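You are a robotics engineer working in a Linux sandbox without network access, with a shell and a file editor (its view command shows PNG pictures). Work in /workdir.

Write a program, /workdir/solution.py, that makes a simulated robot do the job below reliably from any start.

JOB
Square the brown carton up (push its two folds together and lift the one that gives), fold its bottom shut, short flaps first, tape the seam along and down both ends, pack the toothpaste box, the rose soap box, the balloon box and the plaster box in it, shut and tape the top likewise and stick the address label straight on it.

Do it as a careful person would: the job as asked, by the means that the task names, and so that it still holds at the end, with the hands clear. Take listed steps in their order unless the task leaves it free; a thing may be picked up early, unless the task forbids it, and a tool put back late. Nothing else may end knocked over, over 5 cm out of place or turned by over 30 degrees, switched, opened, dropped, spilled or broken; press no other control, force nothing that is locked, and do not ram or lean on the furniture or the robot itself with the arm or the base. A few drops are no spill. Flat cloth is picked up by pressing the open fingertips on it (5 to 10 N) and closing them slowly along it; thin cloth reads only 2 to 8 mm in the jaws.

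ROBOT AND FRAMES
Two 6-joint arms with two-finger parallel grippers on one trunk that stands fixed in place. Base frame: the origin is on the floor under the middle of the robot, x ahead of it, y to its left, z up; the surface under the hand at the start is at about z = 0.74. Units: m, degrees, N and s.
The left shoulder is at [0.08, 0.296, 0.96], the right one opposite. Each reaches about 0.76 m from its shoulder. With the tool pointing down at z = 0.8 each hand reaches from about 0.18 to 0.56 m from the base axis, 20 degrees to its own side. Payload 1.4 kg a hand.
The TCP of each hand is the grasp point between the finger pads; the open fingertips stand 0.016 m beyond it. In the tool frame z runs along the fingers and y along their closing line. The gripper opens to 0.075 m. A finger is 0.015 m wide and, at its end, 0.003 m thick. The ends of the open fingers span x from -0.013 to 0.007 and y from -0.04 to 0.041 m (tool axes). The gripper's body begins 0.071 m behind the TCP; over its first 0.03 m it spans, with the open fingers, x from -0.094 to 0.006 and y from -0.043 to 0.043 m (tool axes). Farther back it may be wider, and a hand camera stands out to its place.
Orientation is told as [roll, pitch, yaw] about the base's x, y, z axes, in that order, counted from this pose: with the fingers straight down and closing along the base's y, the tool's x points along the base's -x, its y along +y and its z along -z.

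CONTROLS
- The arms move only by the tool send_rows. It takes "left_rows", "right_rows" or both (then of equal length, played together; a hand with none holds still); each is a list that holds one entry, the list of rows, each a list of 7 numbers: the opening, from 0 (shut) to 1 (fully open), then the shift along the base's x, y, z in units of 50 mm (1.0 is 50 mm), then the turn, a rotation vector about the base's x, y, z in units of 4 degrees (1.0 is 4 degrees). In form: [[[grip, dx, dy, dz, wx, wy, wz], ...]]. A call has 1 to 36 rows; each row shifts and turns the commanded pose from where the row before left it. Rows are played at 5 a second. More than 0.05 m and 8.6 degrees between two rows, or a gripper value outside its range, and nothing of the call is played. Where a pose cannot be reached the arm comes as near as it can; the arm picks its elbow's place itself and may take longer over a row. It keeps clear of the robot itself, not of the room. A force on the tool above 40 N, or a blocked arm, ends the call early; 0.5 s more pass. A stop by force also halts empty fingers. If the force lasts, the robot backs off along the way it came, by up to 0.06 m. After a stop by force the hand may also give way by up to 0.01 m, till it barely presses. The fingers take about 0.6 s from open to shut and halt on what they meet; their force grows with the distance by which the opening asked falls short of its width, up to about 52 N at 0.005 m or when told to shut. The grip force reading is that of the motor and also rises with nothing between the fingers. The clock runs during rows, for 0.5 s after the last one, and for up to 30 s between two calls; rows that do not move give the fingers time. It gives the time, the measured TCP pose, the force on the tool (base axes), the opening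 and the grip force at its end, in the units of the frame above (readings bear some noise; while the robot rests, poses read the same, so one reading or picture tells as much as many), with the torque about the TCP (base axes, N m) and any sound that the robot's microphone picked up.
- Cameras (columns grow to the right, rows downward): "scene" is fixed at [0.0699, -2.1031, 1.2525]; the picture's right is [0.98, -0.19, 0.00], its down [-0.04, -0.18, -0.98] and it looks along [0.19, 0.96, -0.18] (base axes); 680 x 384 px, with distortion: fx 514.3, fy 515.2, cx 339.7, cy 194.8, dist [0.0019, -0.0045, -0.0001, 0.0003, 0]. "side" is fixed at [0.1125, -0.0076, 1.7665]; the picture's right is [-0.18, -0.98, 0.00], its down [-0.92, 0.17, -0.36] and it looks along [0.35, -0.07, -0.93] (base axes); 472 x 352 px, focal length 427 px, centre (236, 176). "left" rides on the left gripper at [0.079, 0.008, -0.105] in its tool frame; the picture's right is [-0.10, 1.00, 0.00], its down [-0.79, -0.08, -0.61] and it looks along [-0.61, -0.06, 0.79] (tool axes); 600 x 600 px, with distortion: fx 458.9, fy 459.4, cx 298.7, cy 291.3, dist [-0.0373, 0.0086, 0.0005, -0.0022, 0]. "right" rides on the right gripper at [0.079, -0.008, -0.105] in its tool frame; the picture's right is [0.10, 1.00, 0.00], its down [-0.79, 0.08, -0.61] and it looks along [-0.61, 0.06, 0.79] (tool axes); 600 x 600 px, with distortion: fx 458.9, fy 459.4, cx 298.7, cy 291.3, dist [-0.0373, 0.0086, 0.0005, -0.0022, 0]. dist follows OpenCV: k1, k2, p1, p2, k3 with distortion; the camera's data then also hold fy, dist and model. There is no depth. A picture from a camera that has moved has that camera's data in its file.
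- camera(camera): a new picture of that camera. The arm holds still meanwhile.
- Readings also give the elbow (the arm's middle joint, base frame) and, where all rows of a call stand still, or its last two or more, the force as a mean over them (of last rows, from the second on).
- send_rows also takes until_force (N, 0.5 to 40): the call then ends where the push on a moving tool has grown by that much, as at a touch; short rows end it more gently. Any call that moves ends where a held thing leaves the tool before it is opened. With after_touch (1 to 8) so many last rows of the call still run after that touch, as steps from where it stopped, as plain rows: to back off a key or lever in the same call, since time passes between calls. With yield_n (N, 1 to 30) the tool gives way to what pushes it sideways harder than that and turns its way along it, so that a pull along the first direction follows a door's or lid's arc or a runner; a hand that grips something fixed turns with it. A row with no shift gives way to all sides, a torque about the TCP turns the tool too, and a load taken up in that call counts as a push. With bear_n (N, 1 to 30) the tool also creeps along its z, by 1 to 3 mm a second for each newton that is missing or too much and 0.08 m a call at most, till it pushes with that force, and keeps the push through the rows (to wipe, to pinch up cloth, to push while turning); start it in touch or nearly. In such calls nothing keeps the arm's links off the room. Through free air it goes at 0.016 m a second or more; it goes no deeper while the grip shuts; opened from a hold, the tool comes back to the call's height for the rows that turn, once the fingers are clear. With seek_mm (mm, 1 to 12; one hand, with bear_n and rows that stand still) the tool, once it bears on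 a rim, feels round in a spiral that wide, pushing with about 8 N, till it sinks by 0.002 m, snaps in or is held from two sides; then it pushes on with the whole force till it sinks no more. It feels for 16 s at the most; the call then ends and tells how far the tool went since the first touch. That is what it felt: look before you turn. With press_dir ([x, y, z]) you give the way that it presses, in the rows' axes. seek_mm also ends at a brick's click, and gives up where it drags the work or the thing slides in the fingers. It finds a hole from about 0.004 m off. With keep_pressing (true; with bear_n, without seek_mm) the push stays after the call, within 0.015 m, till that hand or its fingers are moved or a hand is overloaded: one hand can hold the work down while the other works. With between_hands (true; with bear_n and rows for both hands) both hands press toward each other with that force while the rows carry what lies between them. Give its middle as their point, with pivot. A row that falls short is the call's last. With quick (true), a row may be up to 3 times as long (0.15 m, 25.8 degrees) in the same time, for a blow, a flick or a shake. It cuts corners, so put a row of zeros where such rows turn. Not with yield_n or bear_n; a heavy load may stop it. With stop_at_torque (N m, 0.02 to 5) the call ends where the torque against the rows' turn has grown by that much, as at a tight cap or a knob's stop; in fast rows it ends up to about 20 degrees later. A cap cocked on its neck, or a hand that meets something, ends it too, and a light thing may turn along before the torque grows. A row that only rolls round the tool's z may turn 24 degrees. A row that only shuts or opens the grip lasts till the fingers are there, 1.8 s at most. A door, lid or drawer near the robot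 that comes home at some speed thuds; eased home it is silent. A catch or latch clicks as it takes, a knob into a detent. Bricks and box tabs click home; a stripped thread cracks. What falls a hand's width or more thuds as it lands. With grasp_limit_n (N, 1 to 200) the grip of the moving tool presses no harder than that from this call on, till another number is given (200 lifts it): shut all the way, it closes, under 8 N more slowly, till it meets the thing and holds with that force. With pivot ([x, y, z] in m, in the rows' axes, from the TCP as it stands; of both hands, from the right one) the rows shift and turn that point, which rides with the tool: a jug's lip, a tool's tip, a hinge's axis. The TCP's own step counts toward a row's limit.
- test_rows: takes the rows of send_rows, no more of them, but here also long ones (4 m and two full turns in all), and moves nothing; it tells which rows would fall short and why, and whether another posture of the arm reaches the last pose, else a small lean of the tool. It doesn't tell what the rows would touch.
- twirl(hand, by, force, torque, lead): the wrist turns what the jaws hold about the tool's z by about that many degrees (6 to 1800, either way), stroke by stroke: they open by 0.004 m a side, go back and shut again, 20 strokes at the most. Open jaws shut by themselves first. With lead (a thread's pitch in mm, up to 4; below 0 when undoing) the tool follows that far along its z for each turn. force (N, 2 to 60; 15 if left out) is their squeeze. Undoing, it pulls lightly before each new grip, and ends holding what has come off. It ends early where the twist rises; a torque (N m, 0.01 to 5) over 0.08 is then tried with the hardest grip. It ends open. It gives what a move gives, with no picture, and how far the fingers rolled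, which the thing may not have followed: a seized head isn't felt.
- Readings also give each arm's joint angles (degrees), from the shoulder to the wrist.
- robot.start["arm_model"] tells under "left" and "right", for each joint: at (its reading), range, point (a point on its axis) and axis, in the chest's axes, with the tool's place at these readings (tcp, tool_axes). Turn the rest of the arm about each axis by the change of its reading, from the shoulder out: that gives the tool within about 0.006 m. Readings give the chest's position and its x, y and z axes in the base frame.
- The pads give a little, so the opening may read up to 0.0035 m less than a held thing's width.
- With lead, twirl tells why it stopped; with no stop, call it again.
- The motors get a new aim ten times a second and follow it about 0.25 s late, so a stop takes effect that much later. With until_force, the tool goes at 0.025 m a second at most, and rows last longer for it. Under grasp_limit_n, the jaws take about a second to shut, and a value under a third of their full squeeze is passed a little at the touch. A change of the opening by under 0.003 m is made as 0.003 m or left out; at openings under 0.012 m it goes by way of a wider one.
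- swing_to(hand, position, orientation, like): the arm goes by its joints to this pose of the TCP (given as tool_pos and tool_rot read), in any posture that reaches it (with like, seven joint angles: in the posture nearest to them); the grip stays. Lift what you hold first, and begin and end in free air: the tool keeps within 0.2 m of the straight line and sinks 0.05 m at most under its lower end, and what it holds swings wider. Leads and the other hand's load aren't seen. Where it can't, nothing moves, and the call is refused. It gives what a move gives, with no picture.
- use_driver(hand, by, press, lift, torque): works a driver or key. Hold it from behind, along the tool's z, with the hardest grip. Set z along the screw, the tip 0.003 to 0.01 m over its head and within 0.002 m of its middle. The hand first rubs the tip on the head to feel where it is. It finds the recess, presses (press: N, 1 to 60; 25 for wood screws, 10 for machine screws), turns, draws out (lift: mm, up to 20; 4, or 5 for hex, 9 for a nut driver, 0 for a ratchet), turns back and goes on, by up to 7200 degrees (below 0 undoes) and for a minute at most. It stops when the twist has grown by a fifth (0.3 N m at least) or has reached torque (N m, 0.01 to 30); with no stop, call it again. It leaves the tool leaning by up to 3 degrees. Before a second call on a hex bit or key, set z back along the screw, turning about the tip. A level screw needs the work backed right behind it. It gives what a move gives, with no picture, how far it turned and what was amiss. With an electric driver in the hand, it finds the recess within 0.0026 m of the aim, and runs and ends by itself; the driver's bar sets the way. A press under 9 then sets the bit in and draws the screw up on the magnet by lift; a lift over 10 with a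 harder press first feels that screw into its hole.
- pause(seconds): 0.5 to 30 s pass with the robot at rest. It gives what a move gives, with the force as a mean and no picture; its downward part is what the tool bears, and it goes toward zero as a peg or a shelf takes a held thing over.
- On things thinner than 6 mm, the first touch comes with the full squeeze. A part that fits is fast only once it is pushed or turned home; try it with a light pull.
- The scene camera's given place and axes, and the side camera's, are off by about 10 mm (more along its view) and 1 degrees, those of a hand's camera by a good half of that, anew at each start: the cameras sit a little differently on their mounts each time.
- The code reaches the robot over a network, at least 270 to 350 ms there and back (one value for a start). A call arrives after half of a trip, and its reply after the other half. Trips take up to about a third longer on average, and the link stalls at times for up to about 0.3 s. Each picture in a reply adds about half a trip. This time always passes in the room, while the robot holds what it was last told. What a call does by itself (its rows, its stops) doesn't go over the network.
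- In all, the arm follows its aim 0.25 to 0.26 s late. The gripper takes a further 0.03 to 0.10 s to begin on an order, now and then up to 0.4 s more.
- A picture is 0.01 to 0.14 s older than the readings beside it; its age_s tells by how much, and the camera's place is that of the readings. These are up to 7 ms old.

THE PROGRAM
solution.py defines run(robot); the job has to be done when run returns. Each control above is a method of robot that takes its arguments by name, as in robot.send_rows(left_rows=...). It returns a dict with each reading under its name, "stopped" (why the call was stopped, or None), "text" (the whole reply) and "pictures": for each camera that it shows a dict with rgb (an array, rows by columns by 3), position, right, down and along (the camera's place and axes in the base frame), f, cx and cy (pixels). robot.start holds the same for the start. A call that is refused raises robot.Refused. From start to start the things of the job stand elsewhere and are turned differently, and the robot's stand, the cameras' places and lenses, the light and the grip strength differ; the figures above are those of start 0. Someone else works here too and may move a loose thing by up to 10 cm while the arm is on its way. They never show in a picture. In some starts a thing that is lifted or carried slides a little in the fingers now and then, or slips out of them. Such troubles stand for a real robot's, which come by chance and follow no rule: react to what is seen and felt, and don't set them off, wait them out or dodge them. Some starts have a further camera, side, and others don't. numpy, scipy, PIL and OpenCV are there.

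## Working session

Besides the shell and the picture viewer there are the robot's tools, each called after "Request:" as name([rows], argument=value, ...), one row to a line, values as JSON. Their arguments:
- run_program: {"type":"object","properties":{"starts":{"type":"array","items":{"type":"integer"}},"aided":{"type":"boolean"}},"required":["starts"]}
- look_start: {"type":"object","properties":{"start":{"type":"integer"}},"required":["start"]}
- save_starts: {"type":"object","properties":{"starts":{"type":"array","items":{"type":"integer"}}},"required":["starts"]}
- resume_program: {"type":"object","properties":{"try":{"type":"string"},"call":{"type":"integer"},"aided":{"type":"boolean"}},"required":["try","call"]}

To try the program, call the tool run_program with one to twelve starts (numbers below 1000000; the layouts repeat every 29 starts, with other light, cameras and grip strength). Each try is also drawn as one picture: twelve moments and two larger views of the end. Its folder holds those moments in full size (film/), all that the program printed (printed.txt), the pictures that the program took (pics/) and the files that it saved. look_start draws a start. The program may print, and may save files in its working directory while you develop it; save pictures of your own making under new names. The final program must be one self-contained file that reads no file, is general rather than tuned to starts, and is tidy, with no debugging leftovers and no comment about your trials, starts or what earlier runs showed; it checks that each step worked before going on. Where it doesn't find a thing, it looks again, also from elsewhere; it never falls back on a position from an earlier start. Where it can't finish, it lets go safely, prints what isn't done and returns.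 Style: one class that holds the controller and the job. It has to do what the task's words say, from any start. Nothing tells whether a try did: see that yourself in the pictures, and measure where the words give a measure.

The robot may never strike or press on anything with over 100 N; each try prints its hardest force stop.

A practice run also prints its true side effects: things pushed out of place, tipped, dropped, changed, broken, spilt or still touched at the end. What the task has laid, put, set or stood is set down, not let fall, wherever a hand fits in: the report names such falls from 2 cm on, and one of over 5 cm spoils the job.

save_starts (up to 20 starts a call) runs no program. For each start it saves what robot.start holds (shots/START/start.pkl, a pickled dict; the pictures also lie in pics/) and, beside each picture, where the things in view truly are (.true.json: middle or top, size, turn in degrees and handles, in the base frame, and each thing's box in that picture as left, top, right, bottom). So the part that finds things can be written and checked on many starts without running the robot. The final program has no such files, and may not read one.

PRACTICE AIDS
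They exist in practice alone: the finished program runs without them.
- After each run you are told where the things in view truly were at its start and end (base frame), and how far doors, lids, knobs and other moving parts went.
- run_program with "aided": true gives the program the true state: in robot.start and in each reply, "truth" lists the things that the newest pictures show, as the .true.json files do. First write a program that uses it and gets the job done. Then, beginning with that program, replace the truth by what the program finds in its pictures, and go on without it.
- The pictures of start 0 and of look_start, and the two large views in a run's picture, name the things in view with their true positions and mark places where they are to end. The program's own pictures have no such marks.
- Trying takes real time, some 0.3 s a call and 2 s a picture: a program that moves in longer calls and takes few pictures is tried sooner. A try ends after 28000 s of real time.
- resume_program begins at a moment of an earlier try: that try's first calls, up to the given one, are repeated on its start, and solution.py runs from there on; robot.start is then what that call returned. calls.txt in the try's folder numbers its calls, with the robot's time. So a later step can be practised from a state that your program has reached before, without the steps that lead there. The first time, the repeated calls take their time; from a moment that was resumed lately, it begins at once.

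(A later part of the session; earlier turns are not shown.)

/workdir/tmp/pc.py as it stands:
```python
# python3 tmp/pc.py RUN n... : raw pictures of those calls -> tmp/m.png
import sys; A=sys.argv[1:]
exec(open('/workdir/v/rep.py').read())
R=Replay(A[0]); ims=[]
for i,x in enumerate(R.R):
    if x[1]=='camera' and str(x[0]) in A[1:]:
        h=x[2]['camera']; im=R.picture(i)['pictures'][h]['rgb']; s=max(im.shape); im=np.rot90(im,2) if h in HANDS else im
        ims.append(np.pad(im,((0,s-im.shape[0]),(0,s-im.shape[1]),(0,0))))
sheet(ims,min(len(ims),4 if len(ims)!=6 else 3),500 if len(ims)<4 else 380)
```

```bash
cd /workdir; grep -h "far(68" old/*/p6.py | cut -c1-170; ls old
```

```text
        self.move([far(68, 0, 0.045, radius=0.068), far(80, 0, 0.056, radius=0.066), far(90, 0, 0.056, 16)], speed=0.008, spin=4)
        self.move([far(68, 0, 0.045, radius=0.068), far(80, 0, 0.056, radius=0.066), far(90, 0, 0.056, 16)], speed=0.008, spin=4)
src1
src_081
src_089
src_090
```

```bash
cd /workdir && grep -h " near l\| far l" runs/09[02]_start*/log.txt | awk '{printf "%s ", $0; if ($2=="far") print ""}' | sed -E 's/ +#[0-9]+ //g; s/r tip\[[^]]*\] F\[[^]]*\] w0//g; s/ (lbf|ltf|rbf|rtf):[-0-9]+//g' | cut -c1-190; python3 tmp/pc.py 092_start22 165 167
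```

```text
near l tip[479 -20 957] F[2 2 5] w32  bbf:53 btf:-3 fbf:90far l tip[466 -15 927] F[ 0  0 14] w56  bbf:88 btf:-4 fbf:90 
near l tip[479 -23 959] F[2 2 8] w33  bbf:47 fbf:90 ftf:6far l tip[466 -21 928] F[ 1  1 17] w56  bbf:85 fbf:90 ftf:6 
near l tip[475 -18 872] F[4 0 5] w33  bbf:90 btf:90 fbf:90 ftf:54far l tip[457 -16 844] F[ 1 -1 16] w56  bbf:90 btf:90 fbf:90 ftf:88 
near l tip[474 -25 960] F[1 2 7] w32  bbf:47 fbf:90 ftf:6far l tip[461 -23 928] F[ 0  0 16] w56  bbf:85 fbf:90 ftf:6 
near l tip[472 -23 958] F[3 0 7] w32  bbf:54 btf:-4 fbf:90far l tip[457 -21 929] F[ 0  1 15] w56  bbf:87 btf:-5 fbf:90 
near l tip[478 -16 873] F[5 0 4] w32  bbf:90 btf:90 fbf:90 ftf:54far l tip[457 -14 845] F[-1  0 16] w56  bbf:90 btf:90 fbf:90 ftf:88 
near l tip[478 -17 956] F[3 3 6] w33  bbf:50 fbf:90 ftf:5far l tip[464 -20 928] F[ 2  0 15] w56  bbf:86 fbf:90 ftf:5 
near l tip[475 -19 871] F[3 0 5] w32  bbf:90 btf:90 fbf:90 ftf:57far l tip[461 -20 844] F[-1  0 16] w56  bbf:90 btf:90 fbf:90 ftf:88 
near l tip[472 -18 959] F[1 0 6] w33  bbf:46 fbf:90 ftf:6far l tip[460 -15 929] F[-1  1 14] w56  bbf:84 fbf:90 ftf:6 
near l tip[472 -17 872] F[4 0 4] w33  bbf:90 btf:90 fbf:90 ftf:57far l tip[452 -17 843] F[ 0  0 17] w56  bbf:90 btf:90 fbf:90 ftf:89 
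near l tip[473 -21 958] F[2 1 7] w33  bbf:49 btf:-3 fbf:90far l tip[458 -17 928] F[ 0 -1 16] w56  bbf:86 btf:-3 fbf:90 
near l tip[473 -19 871] F[4 0 5] w32  bbf:90 btf:90 fbf:90 ftf:58far l tip[454 -18 842] F[ 0  0 16] w56  bbf:90 btf:90 fbf:90 ftf:89 
near l tip[464 -17 957] F[0 0 5] w32  bbf:57 btf:-5 fbf:90far l tip[457 -13 927] F[ 1  0 16] w56  bbf:87 btf:-6 fbf:90 
near l tip[473 -21 871] F[5 0 5] w33  bbf:90 btf:90 fbf:90 ftf:57far l tip[456 -20 843] F[ 1  0 17] w56  bbf:90 btf:90 fbf:90 ftf:89 
near l tip[470 -25 957] F[2 1 6] w32  bbf:55 fbf:90 ftf:4far l tip[458 -22 928] F[-1  0 15] w56  bbf:88 fbf:90 ftf:5 
near l tip[475 -20 871] F[4 0 5] w33  bbf:90 btf:90 fbf:90 ftf:56far l tip[455 -19 843] F[ 0  0 17] w56  bbf:90 btf:90 fbf:90 ftf:89 
near l tip[477 -22 957] F[2 2 7] w33  bbf:46 fbf:90 ftf:8far l tip[484 -17 925] F[ 3 -1  9] w57  bbf:26 btf:-10 fbf:91 
near l tip[423 -18 953] F[3 0 4] w30  bbf:69 fbf:90 ftf:2far l tip[410 -19 929] F[ 0 -1 14] w56  bbf:90 fbf:90 ftf:2 
near l tip[468 -21 959] F[2 1 7] w33  bbf:53 btf:-4 fbf:90far l tip[456 -18 928] F[-1  0 15] w56  bbf:88 btf:-4 fbf:90 
near l tip[475 -17 871] F[5 1 6] w33  bbf:90 btf:90 fbf:90 ftf:55far l tip[453 -19 843] F[ 1  0 18] w56  bbf:90 btf:90 fbf:90 ftf:90 
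near l tip[472 -23 958] F[1 2 6] w32  bbf:56 fbf:90 ftf:5far l tip[459 -20 929] F[ 0  0 17] w56  bbf:87 btf:-4 fbf:90 
near l tip[478 -20 871] F[ 5 -1  5] w32  bbf:90 btf:90 fbf:90 ftf:56far l tip[460 -19 844] F[ 0  0 17] w56  bbf:90 btf:90 fbf:90 ftf:89 
near l tip[470 -20 958] F[2 1 6] w32  bbf:54 fbf:90 ftf:7far l tip[456 -18 928] F[ 0  0 17] w56  bbf:88 fbf:90 ftf:7 
near l tip[475 -16 872] F[4 1 7] w30  bbf:90 btf:90 ftf:54far l tip[454 -16 843] F[-1  0 17] w56  bbf:90 btf:90 ftf:90 
near l tip[475 -20 959] F[3 2 7] w33  bbf:49 btf:-5 fbf:90far l tip[464 -17 929] F[ 1  0 16] w56  bbf:85 btf:-4 fbf:90 
near l tip[472 -21 956] F[2 1 6] w32  bbf:57 btf:-4 fbf:90far l tip[460 -19 928] F[ 0  0 17] w56  bbf:88 btf:-4 fbf:90 
near l tip[471 -13 873] F[ 3 -1  4] w32  bbf:90 btf:90 fbf:90 ftf:57far l tip[455 -12 844] F[ 0  0 17] w56  bbf:90 btf:90 fbf:90 ftf:88 
near l tip[476 -20 957] F[2 2 6] w32  bbf:53 btf:-4 fbf:90far l tip[462 -18 929] F[ 0  0 17] w56  bbf:88 btf:-4 fbf:90 
near l tip[476 -21 872] F[4 0 5] w33  bbf:90 btf:90 fbf:90 ftf:56far l tip[456 -20 844] F[ 0  0 16] w56  bbf:90 btf:90 fbf:90 ftf:90 
```

View /workdir/tmp/m.png

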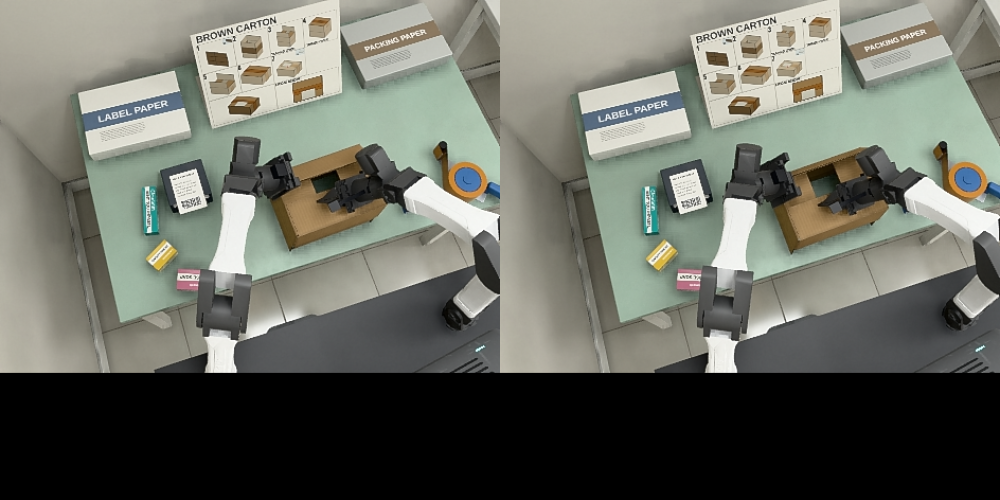

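```bash
cd /workdir && wc -l src/*.py && cat src/p2.py
```

```text
   114 src/dev.py
   212 src/p0.py
   153 src/p1.py
   307 src/p2.py
   287 src/p3.py
   249 src/p4.py
   186 src/p5.py
   229 src/p6.py
   117 src/p7.py
   133 src/p8.py
     4 src/run.py
  1991 total
class Packer:
    def __init__(self, robot):
        self.robot, self.reading = robot, robot.start
        self.random = np.random.default_rng(0)
        self.errors, self.offsets = np.zeros(34), {h: np.zeros(6) for h in HANDS}
        self.bases, self.mounts = {h: np.eye(4) for h in HANDS}, {h: np.eye(4) for h in HANDS}
        self.held = {h: None for h in HANDS}
        self.opening = {h: min(1.0, self.width(h) / JAW) for h in HANDS}
        self.aim, self.sent, self.lens, self.casts = {}, {}, {}, {h: [] for h in HANDS}
        self.places, self.fallen, self.misses = {}, set(), []
        # A box's form is its length, width and height as it lies, and the gun's is its roll about its handle.
        self.forms = {'carton': SimpleNamespace(lying=True, shear=87.7, upper=np.zeros(4), lower=np.zeros(4)),
                      'tape gun': 0, 'label': None, **{name: size for name, (_, size) in BOXES.items()}}
        self.table = SimpleNamespace(near=0.15, far=0.8, right=-0.75, left=0.75)
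        self.furniture = [block(pose((0, 0, 0.8)), (0.3, 0.8, 0.18)), block(pose((0, 0, 1.2)), (0.16, 0.12, 0.8))]
        self.gun_home = self.parking = None
        self.squaring = self.bench = self.taping = self.landing = self.packing = self.finishing = None
        self.packed = {}
        for h in HANDS:
            self.rebase(h)

    # ---------------------------------------------------------------- kinematics

    def joints(self, h, T):
        """The joint angles for a tool pose; the elbow's is less than 14 where the pose is too far away."""
        T = inverse(self.bases[h]) @ T
        side, x, z = HANDS[h], T[:3, 0], T[:3, 2]
        wrist = T[:3, 3] - 0.1664 * z - 0.044 * x - SHOULDERS[h]
        out = level(bearing(wrist))
        pitch = wrap(bearing((z[2], z @ out)) - 90) + 90
        r, up = wrist @ out - 0.02 - 0.074 * sin(pitch), wrist[2] - 0.074 * cos(pitch)
        stretch = (r * r + up * up - 0.264 ** 2 - 0.2522 ** 2) / (2 * 0.264 * 0.2522)
        bend = np.degrees(np.arccos(np.clip(stretch, -1, 1)))
        shoulder = bearing((up, r)) - bearing((0.264 + 0.2522 * cos(bend), 0.2522 * sin(bend)))
        x0 = cos(pitch) * out - sin(pitch) * Z
        return np.array([-side * bearing(out), shoulder, bend + 13.76 - 50 * max(0, stretch - 1), pitch - shoulder - bend - 13.76,
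                         90 + side * np.degrees(np.arcsin(np.clip(z @ cross(Z, out), -1, 1))),
                         -side * bearing((x @ x0, z @ cross(x0, x)))])

    @staticmethod
    def nominal(h, q):
        """Tool pose, points on the six joint axes and those axes, for joint angles q, as the robot reckons them."""
        side, out = HANDS[h], level(-HANDS[h] * q[0])
        across, link = cross(Z, out), lambda a: sin(a) * out + cos(a) * Z
        shoulder = SHOULDERS[h] + 0.02 * out
        elbow = shoulder + 0.264 * link(q[1])
        forearm = elbow + 0.2522 * link(q[1] + q[2] - 13.76)
        ahead, x0 = link(q[1] + q[2] + q[3]), link(q[1] + q[2] + q[3] + 90)
        wrist = forearm + 0.074 * ahead
        z = sin(q[4]) * ahead - side * cos(q[4]) * across
        x = cos(q[5]) * x0 - side * sin(q[5]) * cross(z, x0)
        return (pose(wrist + 0.1664 * z + 0.044 * x, np.column_stack([x, cross(z, x), z])),
                np.array([SHOULDERS[h], shoulder, elbow, forearm, wrist, wrist]),
                np.array([-side * Z, across, across, across, -side * x0, -side * z]))

    def chain(self, h, q):
        """The same for the arm as it is truly mounted."""
        (T, points, axes), B = self.nominal(h, q), self.bases[h]
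        return B @ T, apply(B, points), axes @ B[:3, :3].T

    def limits(self, h):
        low, high = JOINT_RANGE.T + self.offsets[h]
        return np.maximum(low, (-999, -999, 26, -999, -999, -999)), high

    def margin(self, h, *poses):
        """The least distance of any joint from its limits in these poses; negative where one is out of reach."""
        (low, high), q = self.limits(h), np.array([self.joints(h, T) for T in poses])
        return min((q - low).min(), (high - q).min())

    def reachable(self, h, T):
        """The joint angles for T, or for the nearest pose that the arm can take; the place counts most."""
        q, (low, high) = self.joints(h, T), self.limits(h)
        if min((q - low).min(), (high - q).min()) >= 1.5:
            return q

        def miss(angles):
            shift, spin = step(self.chain(h, angles)[0], T)
            return np.r_[1500 * shift, spin]
        return least_squares(miss, np.clip(q, low + 1.6, high - 1.6), bounds=(low + 1.5, high - 1.5), max_nfev=25).x

    def weights(self, h, q):
        """The torques that the arm's own weight and that of its load put on the joints."""
        T, points, axes = self.chain(h, q)
        torque = lambda at, weight: cross(axes, at - points)[:, 2] * -weight
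        own = torque(apply(T, (-0.035, 0, -0.11)), 7.8)
        for k, weight in ((1, 14.7), (2, 9.8), (3, 3.9)):
            own += torque((points[k] + points[k + 1]) / 2, weight) * (np.arange(6) <= k)
        held = self.held[h]
        return own, torque(apply(T @ held.pose, (0.02, 0, 0)), held.weight) if held else np.zeros(6)

    def motors(self, h):
        return np.delete(self.reading[h + '_joint angles'], 2)

    def tool(self, h):
        """Where the tool truly is: the motors' readings, corrected for their offsets and for the sag of the links."""
        q = self.motors(h) + self.offsets[h]
        return self.chain(h, q + LINK_SAG * sum(self.weights(h, q)))[0]

    def command(self, h, T):
        """The pose to ask of the robot for the tool to come to rest at T."""
        q = self.reachable(h, T)
        own, load = self.weights(h, q)
        q = q - self.offsets[h] - LINK_SAG * (own + load) - np.degrees(load / MOTOR_STIFFNESS)
        return self.nominal(h, np.clip(q, *(JOINT_RANGE + (0.5, -0.5)).T))[0]

    def pushing(self, h, K, T, force=(0, 0, 0), at=TIP * Z):
        """The aim under which the soft arm rests at T while it pushes with this force, both given in the frame K."""
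        q = self.reachable(h, K @ T)
        T, points, axes = self.chain(h, q)
        torques = cross(axes, apply(T, at) - points) @ K[:3, :3] @ force
        return self.chain(h, q + np.degrees(torques / MOTOR_STIFFNESS))[0]

    def body(self, h, q, opening=None):
        """Balls (x, y, z, radius) that fill the fingers (the first ten), the hand, the arm and the camera (the last five)."""
        finger = FINGER_BALLS + (0, JAW / 2 * (self.opening[h] if opening is None else opening), 0, 0)
        T, (_, shoulder, elbow, forearm, wrist, _), axes = self.chain(h, q)
        return np.vstack([moved(T, np.stack([finger, finger * (1, -1, 1, 1)], 1).reshape(-1, 4)), moved(T, PALM_BALLS),
                          balls_at([wrist + 0.06 * HANDS[h] * axes[4]], 0.036),
                          moved(aimed(elbow, cross(forearm - elbow, axes[1]), y=axes[1]), FOREARM_BALLS),
                          balls_at(np.linspace(shoulder, elbow, 6)[1:-1], 0.042), moved(T, CAMERA_BALLS)])

    def bulk(self, h, q=None, opening=None):
        """The balls of an arm and of what it holds, by default as it stands."""
        q = self.joints(h, self.tool(h)) if q is None else q
        balls, held = self.body(h, q, opening), self.held[h]
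        return np.vstack([balls, moved(self.chain(h, q)[0] @ held.pose, held.balls)]) if held else balls

    @staticmethod
    def elbow_room(h, balls):
        """How much nearer a hand may come to its own upper arm and shoulder."""
        arm = np.vstack([balls[33:37], balls_at([SHOULDERS[h], SHOULDERS[h] - 0.05 * Z], 0.05)])
        return gap(np.vstack([balls[:23], balls[37:]]), arm) - 0.018

    # ---------------------------------------------------------------- motion

    @staticmethod
    def other(h):
        return 'left' if h == 'right' else 'right'

    def fingertip(self, h):
        return apply(self.tool(h), TIP * Z)

    def force(self, h):
        return np.array(self.reading[h + '_force'])

    def width(self, h):
        return self.reading[h + '_gripper_width']

    def rebase(self, h):
        """Takes the place where a free hand has come to rest for its aim."""
        self.aim[h] = self.tool(h)
        self.sent[h] = self.command(h, self.aim[h])

    def play(self, paths, **options):
        """Sends lists of (aim, opening), one list a hand. Returns False where they end at a touch that was asked for."""
        sent, rows = {h: self.sent[h] for h in paths}, []
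        for goals in zip(*paths.values()):
            ends = {h: self.command(h, T) for h, (T, _) in zip(paths, goals)}
            steps = {h: step(sent[h], ends[h]) for h in paths}
            n = int(max(max(length(shift) / 0.049, length(spin) / 8.5) for shift, spin in steps.values())) + 1
            rows += n * [{h: [float(v) for v in (opening, *(steps[h][0] / n / 0.05), *(steps[h][1] / n / 4))]
                          for h, (_, opening) in zip(paths, goals)}]
            sent = ends
        for first in range(0, len(rows), 36):
            self.reading = self.robot.send_rows(**{h + '_rows': [[row[h] for row in rows[first:first + 36]]] for h in paths},
                                                **options)
            stopped = self.reading['stopped']
            if stopped or 'out of reach' in self.reading['text']:
                for h in HANDS if stopped else paths:
                    self.aim[h], self.sent[h] = self.tool(h), self.nominal(h, self.motors(h))[0]
                self.opening.update({h: rows[first][h][0] for h in paths})
                if stopped and 'as much as was asked' in stopped:
                    return False
                raise RuntimeError(stopped or 'an arm cannot get there')
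        for h, path in paths.items():
            (self.aim[h], self.opening[h]), self.sent[h] = path[-1], sent[h]
        return True

    def move(self, left=None, right=None, speed=0.03, spin=7, **options):
        """Moves along straight lines, by at most `speed` and `spin` a row.

        A hand's goal is a pose, a (pose, opening), or a list of such, which the hands pass together.
        """
        goals = {h: g if isinstance(g, list) else [g] for h, g in zip(HANDS, (left, right)) if g is not None}
        paths = {h: [(self.aim[h], self.opening[h])] for h in goals}
        for i in range(max(map(len, goals.values()))):
            leg = {}
            for h, way in goals.items():
                goal, (start, opening) = way[min(i, len(way) - 1)], paths[h][-1]
                leg[h] = (start, *goal) if isinstance(goal, tuple) else (start, goal, opening)
            n = int(max(length(d) / limit for A, B, _ in leg.values() for d, limit in zip(step(A, B), (speed, spin))) + 0.999) or 1
            for h, (A, B, opening) in leg.items():
                paths[h] += [(blend(A, B, k / n), opening) for k in range(1, n + 1)]
        return self.play({h: path[1:] for h, path in paths.items()}, **options)

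    def go(self, h, goal, **options):
        return self.move(**{h: goal}, **options)

    def wait(self, seconds):
        self.reading = self.robot.pause(seconds=seconds)

    def set_jaws(self, h, opening, **options):
        self.play({h: [(self.aim[h], opening)] * 2}, **options)

    def grip(self, h, width, force):
        """Shuts the jaws. Returns whether there is something of about this width between them."""
        self.set_jaws(h, 0, grasp_limit_n=force)
        return max(0.45 * width, 0.85 * width - 0.003) < self.width(h) < max(1.05 * width + 0.004, 0.015)

    def feel(self, h, T, force):
        """Moves toward T till more than the joints' friction stops the hand. Returns how far from T that is."""
        for limit in range(force, force + 6):
            before = self.fingertip(h)
            if self.go(h, T, speed=0.004, until_force=limit) or limit > 6 and length(self.fingertip(h) - before) < 0.002:
                break
        return length(step(self.tool(h), T)[0])

    def roominess(self, h, blocks, opening=None):
        """A function of an arm's joint angles: its distances from the blocks, the other arm, the table, itself and the trunk."""
        others = self.bulk(self.other(h))

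        def room(q):
            balls = self.bulk(h, q, opening)
            return np.array([clearance(balls, blocks), gap(balls, others) - 0.015, (balls[:, 2] - balls[:, 3]).min() - TABLE,
                             2 * self.elbow_room(h, balls), balls[21, 0] - 0.11])
        return room

    def peril(self, h, q):
        """How likely what a hand holds at joint angles q is to end off the table or out of reach, should it slip."""
        middle = apply(self.chain(h, q)[0] @ self.held[h].pose, (0.02, 0, 0.02))
        inside = min(self.support(middle[None]), 0.7 - length((middle - SHOULDERS[h])[:2]))
        return 0.5 - 0.5 * np.tanh(inside / (0.03 + 0.3 * (middle[2] - TABLE)))

    def route(self, h, start, goal, room, slack):
        """Joint angles that lead from start to goal through free air, or None.

        Near its ends the way may be tighter. A load is kept low and over the table.
        """
        ends, (low, high) = [(q, room(q) - slack) for q in (start, goal)], self.limits(h)
        span = lambda a, b: length((a - b) * (1, 1, 0.8, 0.5, 0.5, 0.25))
        free = lambda q: (room(q) >= np.min([had + 0.001 * span(q, end) for end, had in ends], 0, initial=0.025)).all()
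        clear = lambda a, b: all(map(free, self.random.permutation(np.linspace(a, b, int(span(a, b) / 2) + 3)[1:-1])))
        near = lambda q, spread: np.clip(q + self.random.normal(0, spread, 6), low + 4, high - 4)
        toll = lambda a, b: 1 + 2 * sum(self.peril(h, q) for q in np.linspace(a, b, 9)[1::2] if self.held[h])
        cost = lambda way: sum(5 + span(a, b) * toll(a, b) for a, b in zip(way, way[1:]))
        trees, found = ([[start]], [[goal]]), [[start, goal]] * clear(start, goal)
        for attempt in range(0 if found else 900):
            if free(q := near(start + (goal - start) * self.random.uniform(-0.1, 1.1), 8 + attempt / 12)):
                ways = [next((way + [q] for way in sorted(tree, key=lambda way: span(way[-1], q))[:3] if clear(way[-1], q)), None)
                        for tree in trees]
                if all(ways):
                    found.append(ways[0] + ways[1][-2::-1])
                for tree, way in zip(trees, ways):
                    tree += [way] if way else []
            if found and attempt + 20 * len(found) > 70:
                break
        way = min(found, key=cost, default=None)
        for spread in np.linspace(14, 3, 150) if way and self.held[h] else ():
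            i, j = np.sort(self.random.choice(len(way), 2, replace=False))
            q = near(np.mean(way[i + 1:j] or way[i:j + 1], 0), spread)
            if cost([way[i], q, way[j]]) < cost(way[i:j + 1]) and free(q) and clear(way[i], q) and clear(q, way[j]):
                way[i + 1:j] = [q]
        return way

    def travel(self, h, T, opening=None, blocks=None):
        """Takes a hand to a pose round whatever is in its way."""
        opening = self.opening[h] if opening is None else opening
        blocks = self.obstacles() if blocks is None else blocks
        start, goal = self.reachable(h, self.aim[h]), self.reachable(h, T)
        room = self.roominess(h, blocks, max(opening, self.opening[h]))
        way = self.route(h, start, goal, room, 0.002) or self.route(h, start, goal, room, 0.014)
        if way is None:
            raise RuntimeError(f'no free way for the {h} hand')
        path, pace = [], 0.7 if self.held[h] else 1
        for a, b in zip(way, way[1:]):
            poses = [self.chain(h, q)[0] for q in np.linspace(a, b, 11)]
            n = max(length(d) / limit for A, B in zip(poses, poses[1:]) for d, limit in zip(step(A, B), (0.0044, 0.8)))
            path += [(self.chain(h, q)[0], opening) for q in [*np.linspace(a, b, int(n / pace) + 2)[1:], b]]
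        self.play({h: path})
        # After a stop it is not told just where the robot's own aim has come to lie; that shows only in free air.
        if not close_to(self.tool(h), self.aim[h], 0.008, 1.6):
            self.note('resync', h, step(self.tool(h), self.aim[h]))
            self.rebase(h)
            self.go(h, path[-1])

    def retire(self, *hands):
        for h in hands:
            if not close_to(self.aim[h], self.chain(h, REST)[0], 0.02, 5):
                self.travel(h, self.chain(h, REST)[0])

    def bring(self, **goals):
        """Takes hands to their (pose, opening) while neither is at work; one that has no goal, or is in the way, retires first."""
        for h, (T, opening) in goals.items():
            if len(goals) == 1 or gap(self.bulk(h, self.reachable(h, T), opening), self.bulk(self.other(h))) < 0.05:
                self.retire(self.other(h))
        for h, (T, opening) in goals.items():
            self.travel(h, T, opening)

    def ease(self, h, poses, blocks, opening=None):
        """How well an arm can take these poses: its least room, or its joints' least margin at a millimetre a degree."""
        least = self.margin(h, *poses) / 1000
        for T in poses:
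            if least > -0.03:
                balls = self.body(h, self.joints(h, T), opening)
                least = min(least, clearance(balls, blocks), (balls[4:, 2] - balls[4:, 3]).min() - TABLE, self.elbow_room(h, balls))
        return least
```

```bash
cd /workdir && cat src/p6.py
```

```text
    # ---------------------------------------------------------------- shutting and taping

    def fold_flaps(self):
        """Folds the upper flaps in. The right hand bridges both short ones till the far flap leans over them."""
        self.see_carton()
        if self.carton.upper[2] < 30:
            self.shift(self.bench, seen=True)
        K, leaning = self.carton_frame(), self.carton.upper[0]

        def short(h, angle, push=4, lean=None, lift=0.0):
            tip, _, normal = self.flap(2 - HANDS[h], angle, np.interp(angle, (-25, 0, 90), (0.065, 0.06, 0.052)), 0.005)
            out, lean = HANDS[h] * Y, lean or np.interp(angle, (0, 60, 90, 135), (45, 42, 36, 28))
            T = tip_at(tip + (0.03, 0, lift), 0.3 * X - sin(lean) * out - cos(lean) * Z, x=out)
            return self.pushing(h, K, T, -normal * np.interp(angle, (-5, 10), (0, push)))

        def bridge(y, z):
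            return K @ pose((-0.008, y, 0.049 + z)) @ turn(Y, -10) @ tip_at((0, 0, 0), sin(37) * Y - cos(37) * Z, x=Y)

        def pinch(angle, push=0, back=0.0):
            tip, along, _ = self.flap(0, angle, 0.055)
            T = tip_at(tip + 0.086 * Y, -cos(62) * along - sin(62) * Y, x=Y) @ pose(-back * Z)
            return self.pushing('left', K, T, -push * (Z + 0.3 * X))

        def near(angle, push=None, y=0.04, lift=0.0):
            radius = np.interp(angle, (50, 90), (0.07, 0.055))
            tip, _, normal = self.flap(2, angle, radius, 0.004)
            push = np.interp(angle, (-5, 10, 90), (0, 0.3, 0.42)) / radius if push is None else push
            return self.pushing('right', K, tip_at(tip + (0, y, lift), 0.3 * X + sin(33) * Y - cos(33) * Z, x=Y), -push * normal)

        def far(angle, roll, width, push=7.5, back=0, radius=0.06, y=0.086):
            (tip, _, normal), (_, up, side) = self.flap(0, angle, radius, 0.003), self.flap(0, roll, 0)
            T = tip_at(tip + y * Y - width / 2 * side, -cos(58) * up - sin(58) * Y, x=Y)
            return self.pushing('left', K, T, -push * normal - back * X), width / JAW

        def fold_three():
            self.bring(**{h: (short(h, -25, lift=0.06), 0) for h in HANDS})
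            self.confirm('carton', *HANDS)
            self.move(**{h: [short(h, a) for a in (-20, 0, 20, 40, 60, 80, 92)] for h in HANDS}, speed=0.012, spin=5)
            for h in ('right', 'left'):
                self.go(h, [short(h, a) for a in (105, 118, 130)], speed=0.005, until_force=12)
            self.wait(5)
            self.note('at', 'shorts', 'flap')
            self.move([short('left', 108, 2), short('left', 102, 2, 50)],
                      [short('right', *at) for at in ((102, 2), (95, 1), (75, 0), (45, 0))]
                      + [pose(K[:3, :3] @ (0, -0.03, 0.07)) @ short('right', 45, 0)], speed=0.012)
            self.carton.upper[1::2] = 102, 78
            self.travel('right', bridge(-0.04, 0.13))
            self.move(right=[bridge(0.03, 0.09), bridge(0.046, 0.06)])
            self.move(right=[bridge(0.046, 0.03), bridge(0.052, -0.012)], speed=0.01)
            self.note('at', 'bridge', 'flap')
            self.move([pose(K[:3, :3] @ (0, y, z)) @ short('left', 95, 0, 50) for y, z in ((0, 0.004), (0.025, 0.02), (0.08, 0.065))]
                      + [(pinch(leaning, back=0.07), 0.65), pinch(leaning)], speed=0.02)
            if not self.grip('left', 0.0035, 20):
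                raise RuntimeError('the far flap was missed')
            self.move([pinch(max(a, leaning), push) for a, push in ((0, 6), (15, 8), (32, 7), (47, 7))], speed=0.008, spin=4)
            self.note('at', 'lean', 'flap')
            self.move(right=[bridge(0.035, 0.02), bridge(-0.03, 0.115), near(-22, y=0, lift=0.05), near(-22), near(-3)], speed=0.02)
            self.move([far(49, 42, 0.012), far(53, 20, 0.025), far(58, 5, 0.032)], near(5), speed=0.008, spin=4)
            self.move(3 * [far(58, 5, 0.032, back=1)] + [far(58, 5, 0.032)], [near(a) for a in (20, 35, 50, 65, 78)] + [near(90, 10)],
                      speed=0.008)

        if self.carton.upper[2] < 30:
            fold_three()
            self.move(right=near(90, 24), speed=0.008)
        else:
            behind = lambda angle, push=0, y=0.06: far(angle, 0, 0, push, radius=0.07, y=y)
            self.bring(left=behind(leaning - 25, y=0.16), right=(near(30, y=0, lift=0.05), 0))
            self.confirm('carton', *HANDS)
            self.move(right=[near(35), near(55), near(78), near(90, 24)], speed=0.01)
            self.move([behind(leaning - 25), *(behind(a, 6) for a in np.linspace(leaning, 62, 4))], speed=0.01)
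            self.move(far(62, 0, 0.03))
        self.note('at', 'near', 'flap')
        self.move([far(68, 0, 0.045, radius=0.068), far(80, 0, 0.056, radius=0.066), far(90, 0, 0.056, 16)], speed=0.008, spin=4)
        self.note('at', 'far', 'flap')
        tips = [self.over_top(self.fingertip(h)) for h in HANDS]
        shut = tips[0][0] < 0.016 and max(tip[2] for tip in tips) < 0.012
        self.move(right=[near(90, 0), near(90, 0, 0.02, 0.02), near(90, 0, -0.08, 0.08)])
        self.move([self.straddle(0.1, 0.02, lean=55), self.straddle(0.1, 0.09, lean=45)], speed=0.015)
        self.carton.upper[:] = 53 if shut else 25, 87, 53, 87
        self.see_carton()
        if self.carton.upper[::2].min() < 38:
            raise RuntimeError('the flaps do not shut')

    def over_top(self, point):
        """Where a point lies, counted from the middle of the shut carton's top."""
        return apply(inverse(self.carton_frame()), point) - TOP * Z

    @staticmethod
    def astride(y, z, lean, toward):
        """A hand over the seam, in the carton's frame, leaning toward a bearing."""
        back = level(toward)
        return tip_at((0, y, TOP + z), -cos(lean) * Z - sin(lean) * back, x=back)

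    def straddle(self, y, z, push=0, lean=40, swing=0, roll=0, width=0.07):
        """The left hand's goal with one open finger on each long flap."""
        T = self.astride(y, z, lean, 90 + swing) @ turn(Z, roll)
        return self.pushing('left', self.carton_frame(), T, -push * Z), width / JAW

    def gun_hand(self, y, z, pitch, push=0 * Z, trim=0 * Z):
        """The right hand's aim for the gun's roller to be over or beside the seam, with the gun pitched back from upright."""
        seat = self.held['right'].pose
        gun = aimed(trim + (0, y, TOP + z), -X, x=-sin(pitch) * Y - cos(pitch) * Z) @ pose(-ROLLER)
        return self.pushing('right', self.carton_frame(), gun @ inverse(seat), push, apply(seat, ROLLER))

    def sight_gun(self, points, **angles):
        """Finds the carton and the gun in one picture of these points on the carton, so that the errors of the arms cancel."""
        band = block(pose((0.094, -0.045, 0.029)) @ turn(Z, -10), (0.118, 0.02, 0.05))
        (_, roll), handle, _ = self.parts('tape gun', np.eye(4))
        tape, views = [('orange', np.array([band, *roll])), handle], []
        for _ in range(4):
            views.append(self.look('left', apply(self.carton_frame(), points + TOP * Z), views, **angles))
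            self.check_hold('right')
            bare = without(views[-1], self.solid('tape gun', self.tool('right') @ self.held['right'].pose))
            agreeing, T, _ = self.refine([bare], 'carton', self.places['carton'], self.carton)
            if agreeing and close_to(T, self.places['carton'], 0.03, 6) and self.gauge('right', views[-1], tape):
                self.places['carton'] = T
                return
        raise RuntimeError('the carton is not to be seen at the tape gun')

    def cross_arms(self):
        """Chooses the gun's pitch on the left wall and the left hand's hold on the top that keep the arms apart."""
        def arm(h, aims, opening, blocks):
            true = np.vstack([self.bulk(h, self.reachable(h, T), opening)[10:] for T in aims])
            read = np.vstack([self.body(h, self.joints(h, self.bases[h] @ self.command(h, T)), opening) for T in aims])
            return SimpleNamespace(room=min(0.035, 0.015 + self.margin(h, *aims) / 400, 0.025 + clearance(true, blocks)),
                                   true=true, read=moved(inverse(self.bases[h]), read))

        def room(pair):
            gun, hold = guns[pair[0]], holds[pair[1]]
            return min(gun.room, hold.room, gap(gun.true, hold.true) + 0.005, gap(gun.read, hold.read))
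        guns = {pitch: arm('right', [self.gun_hand(0.15, -0.012, pitch), self.gun_hand(WALL, -0.017, pitch, -7 * Y),
                                     self.gun_hand(WALL, -0.06, pitch - 10, -7 * Y)], 0, self.obstacles('carton')[2:])
                for pitch in (78, 82, 86, 91, 96)}
        holds = {(y, *way): arm('left', [self.straddle(y, z, push, *way)[0] for z, push in ((0.04, 0), (0, 25))], 0.5, self.solid('carton'))
                 for y, *way in grid((0, -0.02, 0.025), (33, 40, 48), (30, 45, 60), (0, 15, 30, -20))}
        best = max(itertools.product(guns, holds), key=room)
        self.note('cross', best, room(best))
        return best

    def lay_strip(self):
        """Lays tape up the right wall, along the seam and down the left wall."""
        trim = np.zeros(3)

        def roll(*legs, push=0 * Z, speed=0.007, bearing_on=None):
            self.move(right=[self.gun_hand(*leg, push * (k or len(legs) == 1), trim) for k, leg in enumerate(legs)], speed=speed, spin=5)
            self.check_hold('right')
            miss = self.over_top(apply(self.tool('right') @ self.held['right'].pose, ROLLER)) - (0, *legs[-1][:2])
            trim[0] -= 0.7 * miss[0]
            if bearing_on:
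                trim[bearing_on] = np.clip(miss[bearing_on], -0.025, 0.025)
            self.note('roll', legs[-1], miss)
            if length(miss) > 0.04:
                raise RuntimeError('the roller has left the seam')
            return miss

        self.travel('right', self.gun_hand(-0.19, 0.04, -3))
        self.sight_gun(np.vstack([grid((-0.09, 0, 0.09), (-0.12, -0.06, 0), [0]), grid([0], (-0.28, -0.2), (0.05, 0.12, 0.19))]),
                       slope=(25, 55), toward=(-115, -65))
        roll((-0.17, 0.02, -3), (-0.16, -0.05, -3), speed=0.02)
        self.travel('left', *self.straddle(-0.03, 0.09))
        self.move([self.straddle(-0.03, 0.05, width=JAW)])
        self.move([self.straddle(-0.03, z, push, width=width) for z, push, width in
                   ((0.035, 6, JAW), (0.028, 8, 0.066), (0.02, 10, 0.06), (0.01, 12, 0.056), (0, 15, 0.055), (0, 22, 0.055), (0, 22, 0.07))], speed=0.008)
        self.note('at', 'astride', 'flap')
        if self.over_top(self.fingertip('left'))[2] > 0.012:
            raise RuntimeError('the flaps do not lie flat')
        self.carton.upper[:] = 90
        pitch, (y, *way) = self.cross_arms()
        roll(*2 * [(-WALL, -0.05, -3)], push=7 * Y, bearing_on=1)
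        roll((-WALL, -0.006, -3), push=7 * Y)
        trim[1] -= min(0, roll((-0.14, -0.004, -3), (-0.13, 0.03, 0), (-0.112, 0.028, 3))[1] - 0.004)
        roll((-0.112, 0.028, 3))
        roll(*2 * [(-0.112, 0.012, 3)], push=-8 * Z, bearing_on=2)
        roll((-0.07, 0.012, 3), push=Y - 9 * Z)
        roll((-0.07, 0.012, 3), push=-15 * Z)
        self.move([self.straddle(-0.03, 0), self.straddle(0.02, 0.03), self.straddle(0.2, 0.06, lean=50)], speed=0.02)
        self.retire('left')
        for along, back, push in ((-0.035, 20, 14), (0, 40, 10), (0.045, 55, 8), (0.09, 68, 8)):
            roll((along, 0.012, back), push=Y - push * Z, bearing_on=2)
        self.move(right=self.gun_hand(0.145, 0.012, 68, Y - 7 * Z, trim), speed=0.007)
        roll((0.15, -0.012, pitch))
        self.sight_gun(grid((-0.09, 0, 0.09), (0.05, 0.12, 0.28), (0, 0.07)), slope=(50, 90))
        self.travel('left', *self.straddle(y, 0.04, 0, *way, 0.038))
        self.move([self.straddle(y, z, push, *way, 0.038) for z, push in ((0.02, 0), (0, 5), (0, 25))], speed=0.012)
        trim[1:] = 0
        for depth in (0.017, 0.023, 0.029):
            for along in (0.148, 0.142):
                trim[1:] -= 0.7 * roll((along, -depth, pitch))[1:]
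            if roll(*2 * [(WALL, -depth, pitch)], push=-7 * Y)[2] < 0.012:
                break
            roll((0.16, -depth, pitch))
        trim[2] -= 0.7 * roll((WALL, -0.036, pitch - 4), push=-7 * Y)[2]
        roll((WALL, -0.06, pitch - 10), push=-7 * Y)
        roll((0.16, -0.05, pitch - 10))
        self.move([self.straddle(y, z, 0, *way, 0.038) for z in (0, 0.04)])
        self.retire('left')
        roll((0.19, 0, 60), (0.19, 0.1, 45), speed=0.03)

    def tape_shows(self, h, depth):
        """Whether a hand sees tape, orange or glaring, on its half of the seam and this far down its end of the carton."""
        K, side = self.carton_frame(), HANDS[h]
        line = [(0, side * y, TOP) for y in np.arange(0.01, 0.12, 0.02)] + [(0, side * 0.1235, TOP - z) for z in (0.016, 0.034, depth)]
        points = apply(K, np.array(line)[:, None] + np.outer((-0.012, -0.008, 0.008, 0.012, -0.05, -0.042, 0.042, 0.05), X))
        taped, views = False, []
        for _ in range(2):
            views.append(view := self.look(h, points[:, 4:].reshape(-1, 3), views, (35, 55), bearing(-side * K[:, 1]) + np.array([-40, 40])))
            colours = np.log(sample(view.rgb, project(view, apply(inverse(view.camera), points))) + 4)
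            contrast = np.median(colours[:, :4] - colours[:, 4:], 1)
            taped |= np.maximum(contrast @ (2, 0, -1), length(contrast)) > 0.25
            self.note('tape', h, np.maximum(contrast @ (2, 0, -1), length(contrast)))
            if taped.all():
                return True
        return False

    def tape_seam(self):
        for strips in range(3):
            self.carry_gun(self.parking)
            self.see_carton()
            if self.carton.upper.min() > 80 and all(self.tape_shows(h, 0.054 if strips == 1 else 0.034) for h in HANDS):
                return
            if strips < 2:
                if self.carton.upper[::2].min() < 38:
                    self.fold_flaps()
                self.shift(self.taping, 0.02, 4.5, seen=True)
                self.take('tape gun', lambda: self.grips('tape gun', ['right'])[1])
                self.lay_strip()
                self.put('right', self.parking)
        raise RuntimeError('the tape does not take')
```

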